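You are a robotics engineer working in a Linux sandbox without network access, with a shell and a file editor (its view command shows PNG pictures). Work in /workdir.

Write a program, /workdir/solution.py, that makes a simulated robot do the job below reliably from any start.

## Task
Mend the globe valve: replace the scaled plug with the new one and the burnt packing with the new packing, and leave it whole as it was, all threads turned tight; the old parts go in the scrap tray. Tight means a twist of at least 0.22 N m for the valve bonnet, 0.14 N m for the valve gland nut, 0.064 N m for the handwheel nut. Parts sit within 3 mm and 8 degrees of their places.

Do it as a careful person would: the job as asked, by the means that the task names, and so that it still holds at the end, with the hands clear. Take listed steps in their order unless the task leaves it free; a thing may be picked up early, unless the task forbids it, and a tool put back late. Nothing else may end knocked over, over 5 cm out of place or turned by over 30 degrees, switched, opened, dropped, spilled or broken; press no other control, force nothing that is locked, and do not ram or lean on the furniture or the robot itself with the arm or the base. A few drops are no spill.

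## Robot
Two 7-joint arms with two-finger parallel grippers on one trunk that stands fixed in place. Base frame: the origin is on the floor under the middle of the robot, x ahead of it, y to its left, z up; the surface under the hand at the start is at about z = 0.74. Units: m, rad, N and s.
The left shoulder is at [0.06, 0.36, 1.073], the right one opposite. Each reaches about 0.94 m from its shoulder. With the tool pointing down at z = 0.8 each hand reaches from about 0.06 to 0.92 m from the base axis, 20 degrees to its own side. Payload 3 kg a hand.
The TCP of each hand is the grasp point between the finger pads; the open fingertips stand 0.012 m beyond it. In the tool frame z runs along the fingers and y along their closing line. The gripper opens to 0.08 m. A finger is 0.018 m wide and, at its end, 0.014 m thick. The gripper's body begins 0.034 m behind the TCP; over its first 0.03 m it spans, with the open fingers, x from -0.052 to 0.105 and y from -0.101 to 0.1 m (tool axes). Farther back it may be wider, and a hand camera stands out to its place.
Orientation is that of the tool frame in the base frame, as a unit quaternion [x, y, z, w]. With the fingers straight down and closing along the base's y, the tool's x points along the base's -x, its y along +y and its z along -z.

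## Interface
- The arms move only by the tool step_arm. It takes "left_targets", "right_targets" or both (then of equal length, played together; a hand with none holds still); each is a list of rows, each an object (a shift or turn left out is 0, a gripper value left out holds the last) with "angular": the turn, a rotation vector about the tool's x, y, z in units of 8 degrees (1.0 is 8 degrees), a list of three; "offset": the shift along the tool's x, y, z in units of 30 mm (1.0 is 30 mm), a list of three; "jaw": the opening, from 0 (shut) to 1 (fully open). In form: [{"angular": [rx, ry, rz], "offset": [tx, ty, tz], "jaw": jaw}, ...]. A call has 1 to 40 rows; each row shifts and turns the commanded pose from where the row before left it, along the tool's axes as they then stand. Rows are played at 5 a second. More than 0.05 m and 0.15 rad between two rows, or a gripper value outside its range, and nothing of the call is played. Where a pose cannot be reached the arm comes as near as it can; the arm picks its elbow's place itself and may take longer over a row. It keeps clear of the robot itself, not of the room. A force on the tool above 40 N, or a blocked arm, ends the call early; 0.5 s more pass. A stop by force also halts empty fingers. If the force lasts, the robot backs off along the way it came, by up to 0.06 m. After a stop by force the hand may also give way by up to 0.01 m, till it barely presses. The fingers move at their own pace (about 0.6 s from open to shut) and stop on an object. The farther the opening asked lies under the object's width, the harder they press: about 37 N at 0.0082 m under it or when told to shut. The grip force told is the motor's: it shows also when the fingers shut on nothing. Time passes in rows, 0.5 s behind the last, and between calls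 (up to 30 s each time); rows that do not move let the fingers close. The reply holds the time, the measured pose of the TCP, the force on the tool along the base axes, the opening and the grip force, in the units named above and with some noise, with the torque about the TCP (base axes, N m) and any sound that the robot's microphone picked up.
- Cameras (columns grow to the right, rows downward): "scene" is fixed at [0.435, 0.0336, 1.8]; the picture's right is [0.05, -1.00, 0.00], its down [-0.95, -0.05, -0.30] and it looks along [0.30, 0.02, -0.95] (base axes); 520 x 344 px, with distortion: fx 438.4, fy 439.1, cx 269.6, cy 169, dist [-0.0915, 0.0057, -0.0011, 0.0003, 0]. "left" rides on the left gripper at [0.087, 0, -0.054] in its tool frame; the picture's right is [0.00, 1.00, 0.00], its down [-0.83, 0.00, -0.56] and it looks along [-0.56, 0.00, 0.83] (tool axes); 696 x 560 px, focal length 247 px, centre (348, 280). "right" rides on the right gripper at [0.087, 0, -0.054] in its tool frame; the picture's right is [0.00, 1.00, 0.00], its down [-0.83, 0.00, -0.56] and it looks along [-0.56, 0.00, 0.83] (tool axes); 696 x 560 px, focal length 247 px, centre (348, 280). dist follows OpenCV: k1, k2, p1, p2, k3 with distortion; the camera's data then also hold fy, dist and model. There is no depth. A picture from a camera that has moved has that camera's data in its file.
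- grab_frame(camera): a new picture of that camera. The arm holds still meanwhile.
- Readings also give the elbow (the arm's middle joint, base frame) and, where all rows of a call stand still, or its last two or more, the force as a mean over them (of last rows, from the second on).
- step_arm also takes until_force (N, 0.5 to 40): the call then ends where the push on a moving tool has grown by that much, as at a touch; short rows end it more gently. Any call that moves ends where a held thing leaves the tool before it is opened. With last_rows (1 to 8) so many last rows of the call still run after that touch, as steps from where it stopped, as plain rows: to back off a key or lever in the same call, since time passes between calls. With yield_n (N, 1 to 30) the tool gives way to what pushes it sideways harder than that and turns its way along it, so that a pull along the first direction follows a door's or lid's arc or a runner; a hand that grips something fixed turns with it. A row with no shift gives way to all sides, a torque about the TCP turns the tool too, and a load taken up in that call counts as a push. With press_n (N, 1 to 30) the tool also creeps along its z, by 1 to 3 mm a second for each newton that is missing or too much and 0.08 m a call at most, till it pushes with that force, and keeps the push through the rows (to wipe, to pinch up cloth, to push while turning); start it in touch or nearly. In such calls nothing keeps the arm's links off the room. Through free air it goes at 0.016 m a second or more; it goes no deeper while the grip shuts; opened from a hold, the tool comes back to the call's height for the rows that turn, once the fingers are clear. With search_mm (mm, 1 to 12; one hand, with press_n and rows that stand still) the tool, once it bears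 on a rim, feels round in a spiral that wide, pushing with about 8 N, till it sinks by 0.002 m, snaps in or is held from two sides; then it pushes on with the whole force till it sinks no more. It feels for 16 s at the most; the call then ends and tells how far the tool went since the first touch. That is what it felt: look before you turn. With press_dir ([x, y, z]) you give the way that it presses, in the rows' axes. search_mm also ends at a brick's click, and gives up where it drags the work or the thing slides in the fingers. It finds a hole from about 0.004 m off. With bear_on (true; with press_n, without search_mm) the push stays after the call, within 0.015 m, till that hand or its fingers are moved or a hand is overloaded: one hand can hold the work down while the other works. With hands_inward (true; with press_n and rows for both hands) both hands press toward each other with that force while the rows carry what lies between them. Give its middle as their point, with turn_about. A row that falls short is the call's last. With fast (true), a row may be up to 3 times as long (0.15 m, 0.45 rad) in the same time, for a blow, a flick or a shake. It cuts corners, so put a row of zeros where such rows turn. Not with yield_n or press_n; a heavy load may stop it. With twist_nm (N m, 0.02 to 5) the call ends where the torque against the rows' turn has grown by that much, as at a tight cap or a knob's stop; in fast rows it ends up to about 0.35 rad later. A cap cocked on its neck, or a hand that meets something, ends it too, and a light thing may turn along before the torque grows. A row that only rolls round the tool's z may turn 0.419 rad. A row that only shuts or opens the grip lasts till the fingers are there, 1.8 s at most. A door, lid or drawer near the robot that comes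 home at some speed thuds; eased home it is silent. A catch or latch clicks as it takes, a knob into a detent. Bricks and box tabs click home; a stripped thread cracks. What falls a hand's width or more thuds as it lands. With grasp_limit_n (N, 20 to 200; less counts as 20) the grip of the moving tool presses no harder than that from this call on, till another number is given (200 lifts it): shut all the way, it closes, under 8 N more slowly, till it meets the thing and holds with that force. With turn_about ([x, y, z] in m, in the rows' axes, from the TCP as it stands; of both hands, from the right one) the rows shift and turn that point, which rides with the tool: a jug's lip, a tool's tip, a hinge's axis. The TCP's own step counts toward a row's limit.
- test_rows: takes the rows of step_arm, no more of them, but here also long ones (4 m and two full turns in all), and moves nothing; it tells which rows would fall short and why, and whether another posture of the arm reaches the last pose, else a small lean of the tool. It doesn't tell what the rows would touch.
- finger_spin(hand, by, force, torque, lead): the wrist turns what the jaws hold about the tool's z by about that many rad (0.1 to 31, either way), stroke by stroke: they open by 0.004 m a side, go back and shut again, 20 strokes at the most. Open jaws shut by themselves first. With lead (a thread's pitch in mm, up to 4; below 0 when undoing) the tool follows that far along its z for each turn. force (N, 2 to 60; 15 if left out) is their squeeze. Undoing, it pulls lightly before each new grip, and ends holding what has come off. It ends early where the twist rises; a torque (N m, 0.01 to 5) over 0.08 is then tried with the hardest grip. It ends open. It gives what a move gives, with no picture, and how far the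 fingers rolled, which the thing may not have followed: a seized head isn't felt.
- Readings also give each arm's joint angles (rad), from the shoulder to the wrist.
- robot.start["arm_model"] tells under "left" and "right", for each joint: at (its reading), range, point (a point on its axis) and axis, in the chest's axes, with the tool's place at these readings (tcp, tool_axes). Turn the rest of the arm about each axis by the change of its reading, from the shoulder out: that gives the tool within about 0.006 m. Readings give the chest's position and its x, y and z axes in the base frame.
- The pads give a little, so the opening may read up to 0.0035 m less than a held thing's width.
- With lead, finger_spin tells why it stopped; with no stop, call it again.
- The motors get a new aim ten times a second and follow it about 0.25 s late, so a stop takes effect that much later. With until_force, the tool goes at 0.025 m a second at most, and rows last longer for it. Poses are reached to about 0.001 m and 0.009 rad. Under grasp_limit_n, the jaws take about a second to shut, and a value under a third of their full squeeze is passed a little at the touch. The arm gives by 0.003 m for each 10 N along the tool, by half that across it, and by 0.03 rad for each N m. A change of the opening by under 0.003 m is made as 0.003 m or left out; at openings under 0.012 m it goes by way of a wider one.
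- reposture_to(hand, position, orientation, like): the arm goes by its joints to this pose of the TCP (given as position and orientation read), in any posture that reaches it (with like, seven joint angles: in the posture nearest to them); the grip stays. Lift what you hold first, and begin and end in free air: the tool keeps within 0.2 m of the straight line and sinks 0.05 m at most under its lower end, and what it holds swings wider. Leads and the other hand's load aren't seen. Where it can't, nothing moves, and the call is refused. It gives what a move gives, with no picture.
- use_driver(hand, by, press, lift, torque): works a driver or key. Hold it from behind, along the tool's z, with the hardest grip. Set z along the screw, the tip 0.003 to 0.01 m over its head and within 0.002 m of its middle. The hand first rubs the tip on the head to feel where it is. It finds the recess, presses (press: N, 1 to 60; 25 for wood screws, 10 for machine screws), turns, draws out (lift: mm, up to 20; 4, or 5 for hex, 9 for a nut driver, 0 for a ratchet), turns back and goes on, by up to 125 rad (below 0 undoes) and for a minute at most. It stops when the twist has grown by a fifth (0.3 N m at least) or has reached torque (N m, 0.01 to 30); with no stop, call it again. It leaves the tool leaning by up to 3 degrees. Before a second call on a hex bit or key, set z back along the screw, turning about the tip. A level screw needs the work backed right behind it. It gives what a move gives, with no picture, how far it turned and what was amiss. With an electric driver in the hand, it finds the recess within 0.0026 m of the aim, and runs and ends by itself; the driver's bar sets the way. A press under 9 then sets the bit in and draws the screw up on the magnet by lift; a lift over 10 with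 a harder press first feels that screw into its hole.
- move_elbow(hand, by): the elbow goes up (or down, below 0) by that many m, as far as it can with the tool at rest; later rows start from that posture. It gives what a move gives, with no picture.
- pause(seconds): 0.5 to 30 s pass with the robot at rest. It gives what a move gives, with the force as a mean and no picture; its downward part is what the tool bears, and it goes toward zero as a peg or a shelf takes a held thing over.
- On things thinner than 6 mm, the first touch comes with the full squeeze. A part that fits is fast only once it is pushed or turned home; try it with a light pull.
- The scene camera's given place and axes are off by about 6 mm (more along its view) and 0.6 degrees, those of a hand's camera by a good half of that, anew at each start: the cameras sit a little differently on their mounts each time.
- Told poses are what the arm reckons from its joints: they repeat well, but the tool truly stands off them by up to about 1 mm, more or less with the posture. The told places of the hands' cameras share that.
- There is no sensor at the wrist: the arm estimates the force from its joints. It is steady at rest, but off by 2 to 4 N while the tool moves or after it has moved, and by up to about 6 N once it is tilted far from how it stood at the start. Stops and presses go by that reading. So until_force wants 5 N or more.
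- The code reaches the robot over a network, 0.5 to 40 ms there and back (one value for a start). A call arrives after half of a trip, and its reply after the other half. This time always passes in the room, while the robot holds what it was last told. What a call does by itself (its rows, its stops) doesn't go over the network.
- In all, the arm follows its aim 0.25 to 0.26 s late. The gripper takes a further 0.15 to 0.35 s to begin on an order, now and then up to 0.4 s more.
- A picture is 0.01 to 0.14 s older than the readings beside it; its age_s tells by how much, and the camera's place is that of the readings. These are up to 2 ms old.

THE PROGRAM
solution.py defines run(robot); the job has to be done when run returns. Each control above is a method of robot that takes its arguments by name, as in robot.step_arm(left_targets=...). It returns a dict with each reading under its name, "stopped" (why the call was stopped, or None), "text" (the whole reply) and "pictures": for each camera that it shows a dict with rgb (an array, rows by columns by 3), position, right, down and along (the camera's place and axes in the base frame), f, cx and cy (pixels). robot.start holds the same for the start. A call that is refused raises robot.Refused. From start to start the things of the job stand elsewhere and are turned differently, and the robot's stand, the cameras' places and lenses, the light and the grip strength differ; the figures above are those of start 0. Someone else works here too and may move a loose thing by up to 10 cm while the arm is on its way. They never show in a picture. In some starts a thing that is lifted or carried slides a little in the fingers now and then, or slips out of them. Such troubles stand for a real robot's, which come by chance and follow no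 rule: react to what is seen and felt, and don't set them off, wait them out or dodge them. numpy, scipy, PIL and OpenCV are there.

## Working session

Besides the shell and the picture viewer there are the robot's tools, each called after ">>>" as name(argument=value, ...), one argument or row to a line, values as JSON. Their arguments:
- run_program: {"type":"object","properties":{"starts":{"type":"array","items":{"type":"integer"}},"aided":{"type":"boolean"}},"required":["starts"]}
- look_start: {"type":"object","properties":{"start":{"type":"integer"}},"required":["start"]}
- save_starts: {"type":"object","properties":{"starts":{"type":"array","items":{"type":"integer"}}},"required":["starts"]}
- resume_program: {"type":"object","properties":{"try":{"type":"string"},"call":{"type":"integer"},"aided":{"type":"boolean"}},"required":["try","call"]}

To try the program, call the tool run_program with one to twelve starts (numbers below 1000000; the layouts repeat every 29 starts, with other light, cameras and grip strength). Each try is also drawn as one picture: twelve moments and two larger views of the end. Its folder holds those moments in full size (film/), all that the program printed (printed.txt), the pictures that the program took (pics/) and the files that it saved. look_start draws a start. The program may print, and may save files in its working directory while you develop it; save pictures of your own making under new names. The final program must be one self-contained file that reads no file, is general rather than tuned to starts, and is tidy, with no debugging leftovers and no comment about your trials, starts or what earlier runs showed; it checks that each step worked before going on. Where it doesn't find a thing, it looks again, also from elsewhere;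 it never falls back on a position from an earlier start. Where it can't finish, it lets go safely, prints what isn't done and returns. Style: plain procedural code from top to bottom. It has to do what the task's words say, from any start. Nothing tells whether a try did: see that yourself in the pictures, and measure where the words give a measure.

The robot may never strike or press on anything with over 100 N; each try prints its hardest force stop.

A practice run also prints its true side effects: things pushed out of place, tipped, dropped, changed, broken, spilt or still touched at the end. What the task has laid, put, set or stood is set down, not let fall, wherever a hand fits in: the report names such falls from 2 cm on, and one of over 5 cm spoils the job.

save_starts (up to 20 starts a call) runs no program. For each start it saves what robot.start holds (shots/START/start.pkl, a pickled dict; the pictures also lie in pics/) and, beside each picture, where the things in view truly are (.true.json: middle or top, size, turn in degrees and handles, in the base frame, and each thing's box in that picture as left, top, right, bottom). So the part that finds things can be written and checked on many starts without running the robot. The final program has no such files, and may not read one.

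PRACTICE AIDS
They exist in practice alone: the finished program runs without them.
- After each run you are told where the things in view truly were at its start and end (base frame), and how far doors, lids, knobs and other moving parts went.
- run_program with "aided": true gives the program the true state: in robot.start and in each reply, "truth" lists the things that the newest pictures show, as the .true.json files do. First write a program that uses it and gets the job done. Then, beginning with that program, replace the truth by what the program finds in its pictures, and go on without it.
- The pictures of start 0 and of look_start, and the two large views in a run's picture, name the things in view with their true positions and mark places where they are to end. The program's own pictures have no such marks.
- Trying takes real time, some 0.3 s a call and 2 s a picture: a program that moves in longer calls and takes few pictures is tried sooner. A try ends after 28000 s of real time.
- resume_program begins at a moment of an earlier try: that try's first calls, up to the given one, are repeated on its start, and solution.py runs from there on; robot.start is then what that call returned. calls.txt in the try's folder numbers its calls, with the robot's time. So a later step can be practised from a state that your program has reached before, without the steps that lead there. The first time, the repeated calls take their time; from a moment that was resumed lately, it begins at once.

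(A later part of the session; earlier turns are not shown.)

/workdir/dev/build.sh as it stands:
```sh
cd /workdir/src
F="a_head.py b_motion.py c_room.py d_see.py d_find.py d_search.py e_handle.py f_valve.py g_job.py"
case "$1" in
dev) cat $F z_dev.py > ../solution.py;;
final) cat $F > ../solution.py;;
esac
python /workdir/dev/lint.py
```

```bash
cd /workdir && sed -n 448,523p runs/061_start3/log.txt | cut -c1-210; echo; sed -n 303,379p runs/061_start37/log.txt | cut -c1-210
```

```text
@DROP old plug
 #430 [672] r step n=6  p=[ 0.7584 -0.1863  0.8705] yaw=16 t=0 d=[ 0.7 -0.5  0.3] F=[0.6, 0.0, 2.1] Mz=0.0 w=0.0 q3=0.0 q7=-0.0
 #431 [673] r step n=1  p=[ 0.7584 -0.1863  0.8705] yaw=16 t=0 d=[ 0.7 -0.5  0.3] F=[0.7, 0.0, 2.0] Mz=-0.01 w=0.0 q3=0.0 q7=-0.0
!! Setback while trying to scrap the scaled plug: the old plug slipped in the fingers.
> make_safe t=673
  #432 [674] r step n=1  p=[ 0.7584 -0.1863  0.8705] yaw=16 t=0 d=[0. 0. 0.] F=[0.7, 0.0, 2.1] Mz=-0.01 w=0.0139 q3=0.0 q7=-0.0
  #433 [675] r step n=2  p=[ 0.7586 -0.1857  0.9695] yaw=16 t=0 d=[ 0.2  0.6 -0.5] F=[0.5, -0.4, 0.7] Mz=0.07 w=0.0139 q3=0.0 q7=-0.0
 > release_wheel t=675
> search old plug t=675
 > inspect old plug t=675
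   #435 [676] r step n=1  p=[ 0.7388 -0.1907  0.9698] yaw=14 t=0 d=[-0.2  0.4 -0.2] F=[-0.5, 0.3, 1.4] Mz=-0.09 w=0.08 q3=0.0 q7=0.0
   #436 [677] r step n=3  p=[ 0.7387 -0.1913  0.8199] yaw=14 t=0 d=[-0.3 -0.2 -0.1] F=[-0.1, -0.7, 0.3] Mz=0.06 w=0.08 q3=0.0 q7=0.0
   #438 pic right
@L old plug True [0.52, 0.53] err=[ 0.9 -0.2 -0.5] tilt=98/98 0.744
> fetch old plug t=678
 > pick_up right old plug 0.1315935698340689 0.4537856055185257 0 t=678
   #440 [685] r step n=3  p=[ 0.7389 -0.1908  0.9695] yaw=14 t=0 d=[-0.1  0.3 -0.5] F=[0.2, 0.8, -1.0] Mz=-0.01 w=0.08 q3=0.0 q7=0.0
   #442 [687] r step n=3  p=[ 0.7493 -0.1315  0.9696] yaw=8 t=26 d=[ 0.2  0.9 -0.4] F=[0.0, -0.5, 0.2] Mz=0.02 w=0.0641 q3=-0.1 q7=0.3
   #443 [688] r step n=3  p=[ 0.7493 -0.1319  0.8371] yaw=8 t=26 d=[0.2 0.5 0.1] F=[0.0, 1.3, 1.1] Mz=-0.08 w=0.0641 q3=-0.1 q7=0.4
   #445 pic right
@L old plug True [0.49, 0.49] err=[ 0.   0.3 -0.2] tilt=100/98 0.744
   #446 [694] r step n=1  p=[ 0.7484 -0.1316  0.7845] yaw=5 t=26 d=[ 0.1  0.3 -0.2] F=[0.9, -0.3, 0.2] Mz=-0.09 w=0.0641 q3=-0.2 q7=0.4
   #447 [697] r step n=29 {'until_force': 6} p=[ 0.7485 -0.1314  0.7766] yaw=5 t=26 d=[ 0.2  0.5 20.9] F=[0.0, 0.8, 2.5] Mz=0.12 w=0.0641 q3=-0.1 q7=0.4
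        | stopped in row 12 (right hand): touch
  < Setback pick_up something is in the way of the fingers at the old plug
 < Setback fetch something is in the way of the fingers at the old plug
!! Setback while trying to scrap the scaled plug: something is in the way of the fingers at the old plug.
> make_safe t=697
  #448 [699] r step n=4  p=[ 0.7479 -0.1315  0.9695] yaw=5 t=26 d=[-0.4  0.4 -0.5] F=[1.6, 0.8, 0.6] Mz=-0.04 w=0.0641 q3=-0.1 q7=0.4
 > release_wheel t=699
> fetch old plug t=699
 > pick_up right old plug 1.6531045321591151 -0.15707963267948966 0 t=699
   #451 [702] r step n=6  p=[ 0.7483 -0.1139  0.9701] yaw=95 t=9 d=[-0.2 -0.5  0.1] F=[0.7, -0.7, 0.1] Mz=0.11 w=0.0249 q3=0.2 q7=-1.2
   #452 [704] r step n=3  p=[ 0.748  -0.113   0.8085] yaw=95 t=9 d=[-0.5  0.4  0.2] F=[0.0, 0.8, 0.3] Mz=0.02 w=0.0249 q3=0.2 q7=-1.1
   #454 pic right
@L old plug True [0.6, 0.6] err=[ 0.  -0.  -0.3] tilt=100/98 0.744
   #455 [710] r step n=1  p=[ 0.7477 -0.1139  0.7833] yaw=97 t=9 d=[-0.  -0.1  0. ] F=[0.5, -0.5, 0.2] Mz=0.11 w=0.0249 q3=0.2 q7=-1.1
   #456 [713] r step n=29 {'until_force': 6} p=[ 0.7484 -0.1137  0.775 ] yaw=97 t=9 d=[ 0.7  0.1 20.7] F=[0.4, -0.7, 0.7] Mz=0.17 w=0.0249 q3=0.2 q7=-1.1
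        | stopped in row 13 (right hand): touch
  < Setback pick_up something is in the way of the fingers at the old plug
 < Setback fetch something is in the way of the fingers at the old plug
!! Setback while trying to scrap the scaled plug: something is in the way of the fingers at the old plug.
> make_safe t=713
  #457 [714] r step n=4  p=[ 0.7475 -0.1148  0.9698] yaw=97 t=9 d=[-0.2 -1.  -0.2] F=[0.6, -0.9, -0.1] Mz=-0.02 w=0.0249 q3=0.2 q7=-1.2
 > release_wheel t=714
> fetch old plug t=714
 > pick_up right old plug 1.6963149723268707 -0.15707963267948966 0 t=714
   #460 [717] r step n=1  p=[ 0.7474 -0.1144  0.9695] yaw=97 t=9 d=[-0.3 -0.6 -0.5] F=[1.0, -0.1, 0.4] Mz=0.0 w=0.0249 q3=0.2 q7=-1.2
   #461 [718] r step n=3  p=[ 0.7474 -0.1136  0.8081] yaw=97 t=9 d=[-0.3  0.2 -0.2] F=[1.1, -1.4, 0.5] Mz=0.09 w=0.0249 q3=0.2 q7=-1.1
   #463 pic right
@L old plug True [0.58, 0.58] err=[ 0.3 -1.  -0.4] tilt=99/98 0.744
   #464 [725] r step n=1  p=[ 0.748  -0.1136  0.7831] yaw=97 t=9 d=[-0.   0.1 -0.2] F=[-0.2, -0.4, -0.2] Mz=0.05 w=0.0249 q3=0.2 q7=-1.1
   #465 [728] r step n=29 {'until_force': 6} p=[ 0.7484 -0.1136  0.775 ] yaw=97 t=9 d=[ 0.4  0.1 20.7] F=[0.7, -0.4, 2.1] Mz=0.04 w=0.0249 q3=0.2 q7=-1.1
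        | stopped in row 12 (right hand): touch
  < Setback pick_up something is in the way of the fingers at the old plug
 < Setback fetch something is in the way of the fingers at the old plug
!! Setback while trying to scrap the scaled plug: something is in the way of the fingers at the old plug.
> make_safe t=728
  #466 [730] r step n=4  p=[ 0.7479 -0.1137  0.969 ] yaw=97 t=9 d=[-0.1  0.  -1. ] F=[0.6, -0.4, 1.1] Mz=0.02 w=0.0249 q3=0.2 q7=-1.2
 > release_wheel t=730
> fetch old plug t=730
 > pick_up right old plug 1.6972274778436667 -0.15707963267948966 0 t=730
   #469 [733] r step n=1  p=[ 0.748  -0.1134  0.9701] yaw=97 t=9 d=[-0.   0.3  0.1] F=[1.4, -0.7, 1.3] Mz=-0.1 w=0.0249 q3=0.2 q7=-1.2
   #470 [734] r step n=3  p=[ 0.7482 -0.1135  0.8082] yaw=97 t=9 d=[ 0.2  0.2 -0.1] F=[0.2, -1.2, 0.1] Mz=0.13 w=0.0249 q3=0.2 q7=-1.1
   #472 pic right
@L old plug True [0.59, 0.6] err=[ 0.5 -1.3  0. ] tilt=100/98 0.744
   #473 [741] r step n=1  p=[ 0.7488 -0.1136  0.7838] yaw=97 t=9 d=[0.5 0.5 0.5] F=[-0.3, -0.8, -0.3] Mz=0.03 w=0.0249 q3=0.2 q7=-1.1
   #474 [744] r step n=29 {'until_force': 6} p=[ 0.7492 -0.1135  0.775 ] yaw=97 t=9 d=[ 0.9  0.6 20.7] F=[0.6, -1.2, 1.7] Mz=0.12 w=0.0249 q3=0.2 q7=-1.1
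        | stopped in row 13 (right hand): touch
  < Setback pick_up something is in the way of the fingers at the old plug
 < Setback fetch something is in the way of the fingers at the old plug
!! Setback while trying to scrap the scaled plug: something is in the way of the fingers at the old plug.
> make_safe t=744
  #475 [747] r step n=4  p=[ 0.7486 -0.1142  0.9689] yaw=97 t=9 d=[ 0.3 -0.1 -1.1] F=[0.4, -0.2, 0.2] Mz=0.15 w=0.0249 q3=0.2 q7=-1.2
 > release_wheel t=747
!! The valve is mended.

@DROP old packing
 #299 [534] r step n=6  p=[ 0.7208 -0.3037  0.8616] yaw=3 t=0 d=[ 0.1 -0.1  0.1] F=[0.4, -0.2, 2.8] Mz=-0.01 w=0.0 q3=-0.2 q7=-0.1
      | heard: thud
 #300 [535] r step n=1  p=[ 0.7208 -0.3037  0.8616] yaw=3 t=0 d=[ 0.1 -0.1  0.1] F=[0.4, -0.1, 2.7] Mz=0.0 w=0.0 q3=-0.2 q7=-0.1
!! Setback while trying to scrap the burnt packing: the old packing slipped in the fingers.
> make_safe t=535
  #301 [536] r step n=1  p=[ 0.7208 -0.3037  0.8616] yaw=3 t=0 d=[0. 0. 0.] F=[0.4, -0.1, 2.7] Mz=0.0 w=0.014 q3=-0.2 q7=-0.1
  #302 [537] r step n=2  p=[ 0.7214 -0.3036  0.9693] yaw=3 t=0 d=[ 0.6  0.1 -0.7] F=[-0.4, -0.9, 1.7] Mz=-0.1 w=0.014 q3=-0.3 q7=-0.1
 > release_wheel t=537
> search old packing t=537
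 > inspect old packing t=537
   #304 [538] r step n=1  p=[ 0.7019 -0.3053  0.9698] yaw=5 t=0 d=[ 1.   0.1 -0.2] F=[-0.7, -0.9, 1.4] Mz=-0.08 w=0.08 q3=-0.3 q7=-0.1
   #305 [539] r step n=3  p=[ 0.7007 -0.3051  0.8207] yaw=5 t=0 d=[-0.2  0.3  0.7] F=[-0.5, -1.9, 1.9] Mz=-0.2 w=0.08 q3=-0.2 q7=-0.1
   #307 pic right
@L old packing True [0.74, 0.75] err=[ 1.6 -0.6 -0.4] tilt=90/90 0.744
> fetch old packing t=540
 > pick_up right old packing -0.5685643700972114 0.0 0 t=540
   #309 [544] r step n=3  p=[ 0.7006 -0.3057  0.9696] yaw=5 t=0 d=[-0.3 -0.3 -0.4] F=[-0.9, 0.3, 1.5] Mz=-0.11 w=0.08 q3=-0.3 q7=-0.1
   #311 [545] r step n=3  p=[ 0.7582 -0.2853  0.9693] yaw=-33 t=0 d=[ 0.6  0.3 -0.7] F=[-2.1, -1.5, 1.3] Mz=-0.18 w=0.0306 q3=-0.3 q7=0.6
   #312 [546] r step n=3  p=[ 0.7574 -0.2855  0.8073] yaw=-33 t=0 d=[-0.2  0.1  0.3] F=[-1.4, -1.1, 2.0] Mz=-0.18 w=0.0306 q3=-0.3 q7=0.5
   #314 pic right
@L old packing True [0.77, 0.77] err=[ 1.  -1.2 -0.4] tilt=90/90 0.744
   #315 [549] r step n=1  p=[ 0.7568 -0.2859  0.7826] yaw=-37 t=0 d=[-0.2  0.3  0.6] F=[-0.2, -1.7, 2.3] Mz=-0.2 w=0.0306 q3=-0.3 q7=0.6
   #316 [552] r step n=29 {'until_force': 6} p=[ 0.7574 -0.2857  0.7746] yaw=-37 t=0 d=[ 0.4  0.5 21.6] F=[0.0, -1.2, 2.7] Mz=-0.05 w=0.0306 q3=-0.3 q7=0.6
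        | stopped in row 12 (right hand): touch
  < Setback pick_up something is in the way of the fingers at the old packing
 < Setback fetch something is in the way of the fingers at the old packing
!! Setback while trying to scrap the burnt packing: something is in the way of the fingers at the old packing.
> make_safe t=552
  #317 [553] r step n=4  p=[ 0.7567 -0.2865  0.9698] yaw=-37 t=0 d=[-0.3 -0.3 -0.2] F=[-1.8, -0.5, 2.0] Mz=-0.12 w=0.0306 q3=-0.3 q7=0.6
 > release_wheel t=553
> fetch old packing t=553
 > pick_up right old packing 0.9273157302528704 0.24434609527920614 0 t=553
   #320 [556] r step n=6  p=[ 0.7566 -0.2869  0.9697] yaw=53 t=14 d=[ 0.2  0.  -0.3] F=[-1.8, -0.9, 2.5] Mz=-0.13 w=0.0246 q3=0.0 q7=-1.0
   #321 [558] r step n=3  p=[ 0.7567 -0.2874  0.8226] yaw=53 t=14 d=[ 0.3 -0.5 -0.9] F=[0.0, -0.4, 2.6] Mz=-0.02 w=0.0246 q3=0.0 q7=-1.1
   #323 pic right
@L old packing True [0.81, 0.84] err=[ 0.2  0.3 -0.4] tilt=90/90 0.744
   #324 [560] r step n=1  p=[ 0.7558 -0.2861  0.7836] yaw=57 t=14 d=[ 0.1 -0.6 -0.2] F=[-0.3, -2.0, 2.4] Mz=-0.08 w=0.0246 q3=0.1 q7=-1.2
   #325 [563] r step n=29 {'until_force': 6} p=[ 0.7563 -0.2856  0.7763] yaw=57 t=14 d=[ 0.6 -0.1 21.5] F=[-0.9, -1.6, 3.2] Mz=-0.1 w=0.0246 q3=0.1 q7=-1.2
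        | stopped in row 12 (right hand): touch
  < Setback pick_up something is in the way of the fingers at the old packing
 < Setback fetch something is in the way of the fingers at the old packing
!! Setback while trying to scrap the burnt packing: something is in the way of the fingers at the old packing.
> make_safe t=563
  #326 [564] r step n=4  p=[ 0.7559 -0.2861  0.9698] yaw=57 t=14 d=[ 0.2 -0.6 -0.2] F=[2.1, -0.6, 2.2] Mz=-0.09 w=0.0246 q3=0.1 q7=-1.1
 > release_wheel t=564
> fetch old packing t=564
 > pick_up right old packing 0.99241632648515 0.3141592653589793 0.005 t=564
   #329 [567] r step n=1  p=[ 0.7587 -0.2814  0.9697] yaw=57 t=18 d=[ 0.4  0.1 -0.3] F=[-0.1, -2.5, 3.7] Mz=-0.1 w=0.0246 q3=0.1 q7=-1.1
   #330 [568] r step n=3  p=[ 0.7582 -0.2818  0.8279] yaw=57 t=18 d=[-0.1 -0.3 -0.1] F=[-1.1, -1.4, 2.7] Mz=-0.17 w=0.0246 q3=0.1 q7=-1.2
   #332 pic right
@L old packing True [0.78, 0.85] err=[ 0.3  0.  -0.4] tilt=90/90 0.744
   #333 [570] r step n=1  p=[ 0.7583 -0.282   0.7839] yaw=53 t=18 d=[-0.3 -0.  -0.3] F=[-0.1, 0.0, 0.5] Mz=-0.1 w=0.0246 q3=0.1 q7=-1.2
   #334 [573] r step n=29 {'until_force': 6} p=[ 0.759  -0.2819  0.7766] yaw=53 t=18 d=[ 0.4  0.1 21.4] F=[-1.1, -0.8, 1.0] Mz=-0.06 w=0.0246 q3=0.1 q7=-1.2
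        | stopped in row 12 (right hand): touch
  < Setback pick_up something is in the way of the fingers at the old packing
 < Setback fetch something is in the way of the fingers at the old packing
!! Setback while trying to scrap the burnt packing: something is in the way of the fingers at the old packing.
> make_safe t=573
  #335 [575] r step n=4  p=[ 0.7587 -0.282   0.9695] yaw=53 t=18 d=[ 0.1 -0.  -0.5] F=[-0.2, -0.8, 2.1] Mz=-0.12 w=0.0246 q3=0.1 q7=-1.1
 > release_wheel t=575
> fetch old packing t=575
 > pick_up right old packing -0.6408839555734427 0.0 0.005 t=575
   #338 [578] r step n=6  p=[ 0.7607 -0.2884  0.9699] yaw=-37 t=0 d=[ 0.4 -0.4 -0.1] F=[1.7, -0.2, 2.8] Mz=-0.12 w=0.0306 q3=-0.3 q7=0.6
   #339 [579] r step n=3  p=[ 0.7606 -0.2875  0.8073] yaw=-37 t=0 d=[0.3 0.5 0.3] F=[-0.4, -1.2, 1.1] Mz=-0.18 w=0.0306 q3=-0.2 q7=0.6
   #341 pic right
@L old packing True [0.73, 0.74] err=[ 0.8 -1.  -0.4] tilt=90/90 0.744
   #342 [582] r step n=1  p=[ 0.7613 -0.2883  0.7818] yaw=-33 t=0 d=[ 0.3  0.4 -0.2] F=[-1.1, -1.8, 1.9] Mz=0.02 w=0.0306 q3=-0.2 q7=0.5
   #343 [584] r step n=29 {'until_force': 6} p=[ 0.7611 -0.2883  0.7746] yaw=-33 t=0 d=[ 0.1  0.4 21.6] F=[-1.0, -1.8, 4.8] Mz=-0.02 w=0.0306 q3=-0.2 q7=0.5
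        | stopped in row 11 (right hand): touch
  < Setback pick_up something is in the way of the fingers at the old packing
 < Setback fetch something is in the way of the fingers at the old packing
!! Setback while trying to scrap the burnt packing: something is in the way of the fingers at the old packing.
> make_safe t=584
  #344 [586] r step n=4  p=[ 0.761  -0.2893  0.9696] yaw=-33 t=0 d=[ 0.  -0.6 -0.4] F=[-0.5, 0.3, 3.2] Mz=-0.14 w=0.0306 q3=-0.3 q7=0.6
 > release_wheel t=586
=== step 9 lift out the bonnet and the spindle call=344 t=586
```

```bash
cd /workdir && sed -n 420,463p runs/061_start37/log.txt | cut -c1-170; echo; sed -n 393,436p runs/061_start24/log.txt | cut -c1-170; echo; sed -n 425,466p runs/061_start11/log.txt | cut -c1-170; echo; sed -n 329,337p runs/061_start3/log.txt | cut -c1-170
```

```text
@T True (array([ 0.7207, -0.3236,  0.74  ]), np.float64(1.5707963267948966)) [0.72, -0.323, 0.751]
 #382 [623] r step n=1  p=[ 0.7204 -0.3429  0.9703] yaw=3 t=0 d=[-0.3  0.7  0.3] F=[0.1, -0.4, 1.1] Mz=-0.07 w=0.0112 q3=-0.2 q7=-0.1
 #383 [624] r step n=3  p=[ 0.7211 -0.3431  0.8628] yaw=3 t=0 d=[ 0.4  0.5 -0.2] F=[0.0, -2.4, 1.0] Mz=-0.03 w=0.0112 q3=-0.2 q7=-0.1
@DROP old plug
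 #384 [626] r step n=6  p=[ 0.721  -0.3431  0.8625] yaw=3 t=0 d=[ 0.3  0.5 -0.5] F=[0.2, -2.5, 1.2] Mz=-0.02 w=0.0 q3=-0.2 q7=-0.1
 #385 [627] r step n=1  p=[ 0.721  -0.3431  0.8625] yaw=3 t=0 d=[ 0.3  0.5 -0.5] F=[0.2, -2.5, 1.3] Mz=-0.02 w=0.0 q3=-0.2 q7=-0.1
!! Setback while trying to scrap the scaled plug: the old plug slipped in the fingers.
> make_safe t=627
  #386 [628] r step n=1  p=[ 0.721  -0.3431  0.8624] yaw=3 t=0 d=[ 0.   0.  -0.1] F=[0.2, -2.5, 1.3] Mz=-0.03 w=0.014 q3=-0.2 q7=-0.1
  #387 [629] r step n=2  p=[ 0.7215 -0.3433  0.969 ] yaw=3 t=0 d=[ 0.5 -0.2 -1. ] F=[0.8, -0.9, 1.8] Mz=-0.05 w=0.014 q3=-0.2 q7=-0.1
 > release_wheel t=629
> search old plug t=629
 > inspect old plug t=629
   #389 [631] r step n=1  p=[ 0.701  -0.3445  0.9697] yaw=1 t=0 d=[-0.  -0.9 -0.3] F=[-0.3, -1.1, 2.2] Mz=-0.06 w=0.08 q3=-0.2 q7=-0.1
   #390 [632] r step n=3  p=[ 0.7007 -0.3438  0.8214] yaw=1 t=0 d=[-0.3 -0.2  1.4] F=[0.9, -0.5, 3.8] Mz=-0.13 w=0.08 q3=-0.2 q7=-0.1
   #392 pic right
@L old plug True [0.61, 0.62] err=[ 0.1  0.1 -0. ] tilt=0/0 0.744
> fetch old plug t=633
 > pick_up right old plug 0.025817203981244208 0.0 0 t=633
   #394 [640] r step n=3  p=[ 0.701  -0.3442  0.9705] yaw=1 t=0 d=[-0.  -0.6  0.5] F=[-1.3, -1.3, 1.9] Mz=-0.13 w=0.08 q3=-0.2 q7=-0.1
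   #396 [641] r step n=1  p=[ 0.721  -0.3438  0.9701] yaw=1 t=0 d=[-0.1 -0.9  0.1] F=[-1.7, -1.4, 1.4] Mz=-0.09 w=0.025 q3=-0.2 q7=-0.1
   #397 [642] r step n=3  p=[ 0.7216 -0.3427  0.8414] yaw=1 t=0 d=[0.5 0.2 0.4] F=[-1.1, 0.1, 3.7] Mz=-0.07 w=0.025 q3=-0.2 q7=-0.1
   #399 pic right
@L old plug True [0.31, 0.67] err=[ 0.3  0.1 -0. ] tilt=0/0 0.744
   #400 [645] r step n=1  p=[ 0.7217 -0.3433  0.8163] yaw=1 t=0 d=[ 0.4 -0.4  0.3] F=[-0.8, 0.2, 2.2] Mz=-0.06 w=0.025 q3=-0.2 q7=-0.1
   #401 [647] r step n=7 {'until_force': 6} p=[ 0.7209 -0.3436  0.7909] yaw=1 t=0 d=[-0.4 -0.7 -0.1] F=[-1.0, -1.0, 4.2] Mz=-0.02 w=0.025 q3=-0.2 q7=-0.1
   #402 [648] r step n=1  p=[ 0.721  -0.3437  0.7908] yaw=1 t=0 d=[-0.3 -0.8 -0.2] F=[-0.9, -1.1, 4.1] Mz=-0.02 w=0.0112 q3=-0.2 q7=-0.1
   #403 [649] r step n=1  p=[ 0.721  -0.3437  0.8211] yaw=1 t=0 d=[-0.3 -0.8  0.1] F=[-0.8, -1.5, -0.2] Mz=-0.16 w=0.0112 q3=-0.2 q7=-0.1
 #404 [651] r step n=4  p=[ 0.721  -0.343   0.9692] yaw=1 t=0 d=[-0.3 -0.1 -0.8] F=[2.2, -1.1, -0.8] Mz=-0.13 w=0.0112 q3=-0.2 q7=-0.1
 #406 [652] r step n=1  p=[ 0.6909 -0.3259  0.9699] yaw=3 t=0 d=[ 0.1 -0.6 -0.1] F=[-1.5, 0.4, 2.1] Mz=-0.16 w=0.0112 q3=-0.2 q7=-0.1
 #408 pic right
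@T True (array([ 0.7207, -0.3236,  0.74  ]), np.float64(1.5707963267948966)) [0.72, -0.323, 0.751]
> set_down right t=653
@g old plug [-0.4 -0.  46.8] err=[-0.7 -0.7 -0.2] tilt=0/1
@G old plug [-0.4 -0.  47.3] -0.1 err=[-0.7 -0.7 -0.7] tilt=0/1
  #411 [654] r step n=1  p=[ 0.7202 -0.3434  0.9706] yaw=1 t=0 d=[-0.2  0.2  0.6] F=[-0.8, -0.3, 1.3] Mz=-0.12 w=0.0112 q3=-0.2 q7=-0.1
  #412 [655] r step n=4  p=[ 0.7209 -0.344   0.8098] yaw=1 t=0 d=[ 0.5 -0.4  0.5] F=[-0.4, -1.4, 1.4] Mz=-0.04 w=0.0112 q3=-0.2 q7=-0.1
  #413 [658] r step n=13 {'until_force': 6} p=[ 0.7207 -0.3438  0.7907] yaw=1 t=0 d=[ 0.3 -0.2  7.4] F=[0.5, -0.9, 2.4] Mz=-0.01 w=0.0112 q3=-0.2 q7=-0.1
       | stopped in row 12 (right hand): touch
  #414 [660] r step n=1  p=[ 0.7206 -0.3438  0.7907] yaw=1 t=0 d=[ 0.2 -0.2  0. ] F=[0.3, -0.8, 2.5] Mz=-0.01 w=0.0252 q3=-0.2 q7=-0.1
  #415 [660] r step n=1  p=[ 0.7203 -0.3436  0.8407] yaw=1 t=0 d=[-0.1  0.   0. ] F=[0.4, -1.5, 0.5] Mz=-0.09 w=0.0252 q3=-0.2 q7=-0.1
  #417 pic right
@L old plug True [0.32, 0.68] err=[-0.4 -0.8 -0. ] tilt=0/0 0.744
!! The valve is mended.

@T True (array([ 0.7167, -0.1824,  0.74  ]), np.float64(0.8901179185171081)) [0.719, -0.182, 0.751]
 #371 [607] r step n=1  p=[ 0.7037 -0.1976  0.9696] yaw=15 t=0 d=[-0.4  0.3 -0.4] F=[1.1, 0.4, -1.8] Mz=-0.04 w=0.0112 q3=-0.3 q7=-0.1
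 #372 [608] r step n=2  p=[ 0.7043 -0.1979  0.8873] yaw=15 t=0 d=[0.2 0.  0.2] F=[0.2, -0.9, -0.2] Mz=-0.05 w=0.0112 q3=-0.2 q7=-0.1
@DROP old plug
 #373 [610] r step n=6  p=[ 0.7041 -0.198   0.8875] yaw=15 t=0 d=[-0.  -0.1  0.4] F=[0.2, -0.7, 0.8] Mz=-0.04 w=0.0 q3=-0.2 q7=-0.1
 #374 [611] r step n=1  p=[ 0.7041 -0.198   0.8875] yaw=15 t=0 d=[-0.  -0.1  0.4] F=[0.2, -0.8, 0.9] Mz=-0.04 w=0.0 q3=-0.2 q7=-0.1
!! Setback while trying to scrap the scaled plug: the old plug slipped in the fingers.
> make_safe t=611
  #375 [612] r step n=1  p=[ 0.7041 -0.198   0.8875] yaw=15 t=0 d=[0. 0. 0.] F=[0.3, -0.9, 0.8] Mz=-0.03 w=0.0139 q3=-0.2 q7=-0.1
  #376 [613] r step n=2  p=[ 0.7038 -0.1987  0.9699] yaw=15 t=0 d=[-0.3 -0.7 -0.1] F=[2.4, 1.2, -1.5] Mz=-0.04 w=0.0139 q3=-0.2 q7=-0.1
 > release_wheel t=613
> search old plug t=613
 > inspect old plug t=613
   #378 [614] r step n=1  p=[ 0.6845 -0.2032  0.9692] yaw=14 t=0 d=[-0.2 -0.3 -0.8] F=[1.1, -1.3, -0.3] Mz=-0.1 w=0.0799 q3=-0.3 q7=-0.1
   #379 [616] r step n=3  p=[ 0.6851 -0.2023  0.8205] yaw=14 t=0 d=[0.4 0.6 0.5] F=[2.5, -1.2, -0.3] Mz=-0.06 w=0.0799 q3=-0.2 q7=-0.1
   #381 pic right
@L old plug True [0.64, 0.64] err=[-0.3  0.  -0. ] tilt=0/0 0.744
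> fetch old plug t=616
 > pick_up right old plug 0.24615485104799073 0.0 0 t=616
   #383 [623] r step n=3  p=[ 0.6847 -0.2023  0.9693] yaw=14 t=0 d=[-0.   0.6 -0.7] F=[2.4, -1.7, -1.6] Mz=-0.03 w=0.0799 q3=-0.3 q7=-0.1
   #385 [625] r step n=1  p=[ 0.7047 -0.1984  0.9702] yaw=14 t=0 d=[ 0.  -0.4  0.2] F=[1.9, -0.9, -0.5] Mz=-0.06 w=0.0254 q3=-0.3 q7=-0.1
   #386 [626] r step n=3  p=[ 0.7051 -0.1973  0.8415] yaw=14 t=0 d=[0.4 0.7 0.5] F=[-0.2, -0.6, -0.6] Mz=-0.05 w=0.0254 q3=-0.2 q7=-0.1
   #388 pic right
@L old plug True [0.36, 0.66] err=[-0.1  0.  -0. ] tilt=0/0 0.744
   #389 [629] r step n=1  p=[ 0.705  -0.1981  0.8164] yaw=14 t=0 d=[ 0.1 -0.1  0.4] F=[1.0, -2.0, -1.7] Mz=0.01 w=0.0254 q3=-0.2 q7=-0.1
   #390 [631] r step n=7 {'until_force': 6} p=[ 0.705  -0.1977  0.7914] yaw=14 t=0 d=[0.1 0.3 0.4] F=[0.9, -0.8, -0.4] Mz=0.01 w=0.0254 q3=-0.2 q7=-0.1
   #391 [632] r step n=1  p=[ 0.705  -0.1976  0.7912] yaw=14 t=0 d=[0.1 0.4 0.2] F=[0.7, -0.7, -0.5] Mz=0.01 w=0.0112 q3=-0.2 q7=-0.1
   #392 [632] r step n=1  p=[ 0.7037 -0.1978  0.8208] yaw=14 t=0 d=[-1.2  0.2 -0.2] F=[1.1, -0.7, -1.5] Mz=-0.12 w=0.0112 q3=-0.2 q7=-0.1
 #393 [634] r step n=4  p=[ 0.7045 -0.1981  0.9706] yaw=14 t=0 d=[-0.4 -0.1  0.6] F=[2.3, -0.6, -0.6] Mz=-0.13 w=0.0112 q3=-0.3 q7=-0.1
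 #395 [635] r step n=1  p=[ 0.6877 -0.1903  0.97  ] yaw=15 t=0 d=[-0.  -0.1  0. ] F=[1.7, -1.6, -2.1] Mz=0.0 w=0.0112 q3=-0.2 q7=-0.1
 #397 pic right
@T True (array([ 0.7167, -0.1824,  0.74  ]), np.float64(0.8901179185171081)) [0.719, -0.182, 0.751]
> set_down right t=636
@g old plug [ 0.2 -0.  47.2] err=[-0.8  0.1  0. ] tilt=0/0
@G old plug [ 0.2 -0.  47.2] -0.1 err=[-0.8  0.1  0. ] tilt=0/0
  #400 [637] r step n=1  p=[ 0.7043 -0.1978  0.9701] yaw=14 t=0 d=[-0.   0.1  0.1] F=[-0.3, -0.6, -0.5] Mz=0.06 w=0.0112 q3=-0.3 q7=-0.1
  #401 [638] r step n=4  p=[ 0.7043 -0.1978  0.8098] yaw=14 t=0 d=[-0.   0.1  0.6] F=[0.1, -1.2, 0.5] Mz=0.0 w=0.0112 q3=-0.2 q7=-0.1
  #402 [641] r step n=13 {'until_force': 6} p=[ 0.7049 -0.1978  0.7909] yaw=14 t=0 d=[0.6 0.1 7.7] F=[1.1, 0.0, -0.1] Mz=0.08 w=0.0109 q3=-0.2 q7=-0.1
       | stopped in row 12 (right hand): touch
  #403 [642] r step n=1  p=[ 0.704  -0.1974  0.7911] yaw=14 t=0 d=[-0.3  0.5  0.2] F=[0.4, -0.2, -0.1] Mz=0.07 w=0.0251 q3=-0.2 q7=-0.1
  #404 [643] r step n=1  p=[ 0.7041 -0.1979  0.8405] yaw=14 t=0 d=[-0.2 -0.  -0.4] F=[1.2, -1.5, -0.4] Mz=-0.06 w=0.0251 q3=-0.2 q7=-0.1
  #406 pic right
@L old plug True [0.36, 0.67] err=[-0.6  0.3 -0. ] tilt=0/0 0.744
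!! The valve is mended.

        | stopped in row 9 (right hand): the held thing left the tool; the commanded pose is now the measured one
   #417 [653] r step n=14 {'until_force': 6} p=[ 0.683  -0.071   0.8642] yaw=25 t=0 d=[ 0.3 -0.3 29.2] F=[-0.3, 2.0, 1.7] Mz=0.02 w=0.0 q3=-0.2 q7=-0.1
        | stopped in row 6 (right hand): touch
   #418 [654] r step n=1  p=[ 0.6829 -0.071   0.8643] yaw=25 t=0 d=[ 0.2 -0.3  0.1] F=[-0.3, 2.1, 2.0] Mz=0.02 w=0.0248 q3=-0.2 q7=-0.1
  < Setback draw_off the old plug slipped in the fingers
 < Setback lift_off the old plug slipped in the fingers
!! Setback while trying to scrap the scaled plug: the old plug slipped in the fingers.
> make_safe t=654
  #419 [655] r step n=2  p=[ 0.6825 -0.0702  0.9703] yaw=25 t=0 d=[-0.2  0.5  0.3] F=[-0.2, -1.3, 0.1] Mz=-0.14 w=0.0248 q3=-0.2 q7=-0.1
 > release_wheel t=655
> search old plug t=655
 > seen_on_valve old plug t=655
   #420 [656] r step n=1  p=[ 0.6828 -0.0714  0.9461] yaw=25 t=0 d=[ 0.1 -0.7  0.6] F=[0.1, -1.0, 4.0] Mz=-0.01 w=0.0248 q3=-0.2 q7=-0.1
   #421 [657] r step n=1  p=[ 0.6829 -0.07    0.9457] yaw=25 t=0 d=[0.4 0.6 0.2] F=[0.2, 0.8, 2.6] Mz=0.01 w=0.08 q3=-0.2 q7=-0.1
   #423 pic right
@V 0.63 [ 0.683  -0.0701] [-1.  -0.1]
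@H old plug -1.5 None -1.5
> lift_off right old plug t=658
  #424 [660] r step n=2  p=[ 0.6825 -0.07    0.8663] yaw=25 t=0 d=[-0.   0.6 -0.2] F=[-0.6, -0.2, 1.3] Mz=-0.01 w=0.08 q3=-0.2 q7=-0.1
  #425 [661] r step n=1  p=[ 0.6827 -0.07    0.8669] yaw=25 t=0 d=[-0.3  0.1  0.4] F=[-0.2, -0.4, 1.3] Mz=0.05 w=0.0248 q3=-0.2 q7=-0.1
  #427 pic right
@V 0.63 [ 0.6823 -0.0708] [-1.7 -0.8]
  #428 [663] r step n=1  p=[ 0.6821 -0.0706  0.846 ] yaw=25 t=0 d=[-0.2  0.2  0.5] F=[2.4, 1.0, 0.9] Mz=-0.25 w=0.0248 q3=-0.2 q7=-0.1
  #429 [664] r step n=3 {'until_force': 8} p=[ 0.6825 -0.071   0.8348] yaw=25 t=0 d=[ 0.2 -0.2  1.3] F=[-0.8, 2.3, 3.4] Mz=-0.01 w=0.0248 q3=-0.1 q7=-0.1
  #430 [665] r step n=1  p=[ 0.6826 -0.0709  0.8348] yaw=25 t=0 d=[ 0.3 -0.1  1.3] F=[-0.5, 2.6, 4.0] Mz=-0.06 w=0.0112 q3=-0.1 q7=-0.1
 > draw_off right t=665
   #431 [667] r step n=9 {'until_force': 14} p=[ 0.6823 -0.0705  0.8761] yaw=25 t=0 d=[ 0.   0.3 -0.9] F=[-0.3, -0.2, -0.4] Mz=-0.08 w=0.0112 q3=-0.2 q7=-0.1
> release_wheel t=667
 #432 [669] r step n=3  p=[ 0.6822 -0.0711  0.9703] yaw=25 t=0 d=[-0.1 -0.3  0.3] F=[-0.6, 0.7, 1.2] Mz=-0.12 w=0.0112 q3=-0.2 q7=-0.1
 #434 [670] r step n=5  p=[ 0.6789 -0.2798  0.9698] yaw=7 t=0 d=[-0.  -0.3 -0.2] F=[0.3, 2.7, 0.0] Mz=-0.07 w=0.0112 q3=-0.3 q7=-0.1
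 #436 pic right
@T True (array([ 0.7087, -0.2756,  0.74  ]), np.float64(1.9373154697137058)) [0.712, -0.274, 0.751]
 #438 [672] r step n=1  p=[ 0.7161 -0.2949  0.9701] yaw=7 t=0 d=[ 0.2 -0.6  0.1] F=[0.4, 0.1, 1.7] Mz=-0.09 w=0.0112 q3=-0.3 q7=-0.1
 #439 [673] r step n=2  p=[ 0.716  -0.2952  0.8935] yaw=7 t=0 d=[ 0.1 -0.9  0.5] F=[-0.5, 1.1, -0.1] Mz=0.01 w=0.0112 q3=-0.3 q7=-0.2
@DROP old plug
 #440 [676] r step n=6  p=[ 0.716  -0.2949  0.8934] yaw=7 t=0 d=[ 0.1 -0.6  0.4] F=[-1.5, 1.7, 1.2] Mz=-0.09 w=0.0 q3=-0.3 q7=-0.2
      | heard: thud
 #441 [676] r step n=1  p=[ 0.716  -0.2949  0.8934] yaw=7 t=0 d=[ 0.1 -0.6  0.4] F=[-1.5, 1.7, 1.2] Mz=-0.1 w=0.0 q3=-0.3 q7=-0.2
!! Setback while trying to scrap the scaled plug: the old plug slipped in the fingers.
> make_safe t=676
  #442 [677] r step n=1  p=[ 0.716  -0.295   0.8934] yaw=8 t=0 d=[ 0.  -0.1  0. ] F=[-1.5, 1.7, 1.2] Mz=-0.1 w=0.014 q3=-0.3 q7=-0.2
  #443 [678] r step n=2  p=[ 0.7158 -0.2941  0.9698] yaw=8 t=0 d=[-0.2  0.8 -0.2] F=[0.1, 1.7, 2.3] Mz=-0.07 w=0.014 q3=-0.3 q7=-0.1

@T True (array([ 0.7439, -0.1696,  0.74  ]), np.float64(2.199114857512855)) [0.745, -0.167, 0.751]
 #324 [548] r step n=1  p=[ 0.7317 -0.1532  0.9711] yaw=16 t=0 d=[-0.5  0.2  1.1] F=[0.7, -0.4, -0.1] Mz=0.01 w=0.0171 q3=0.1 q7=0.1
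 #325 [550] r step n=3  p=[ 0.7317 -0.1534  0.8577] yaw=16 t=0 d=[-0.5  0.   0.3] F=[-0.5, 0.4, 1.3] Mz=0.03 w=0.0171 q3=0.1 q7=0.1
@DROP old packing
 #326 [552] r step n=6  p=[ 0.7315 -0.1536  0.8577] yaw=16 t=0 d=[-0.7 -0.2  0.3] F=[-0.1, 0.9, 1.6] Mz=0.03 w=0.0 q3=0.1 q7=0.1
      | heard: thud
 #327 [553] r step n=1  p=[ 0.7315 -0.1536  0.8576] yaw=16 t=0 d=[-0.7 -0.2  0.2] F=[-0.1, 1.0, 1.6] Mz=0.03 w=0.0 q3=0.1 q7=0.1
!! Setback while trying to scrap the burnt packing: the old packing slipped in the fingers.
> make_safe t=553
```

```bash
cd /workdir && echo '{}' > dev/cfg.json && sh dev/build.sh final && cmp solution.py runs/060_start1076/solution.py && echo same && cp solution.py final_060.py && grep -n "open(\|import " solution.py
```

```text
unused set()
lines 1887 long []
same
2:import re
3:from itertools import product
5:import cv2
6:import numpy as np
7:from scipy.optimize import least_squares
8:from scipy.spatial.transform import Rotation
```

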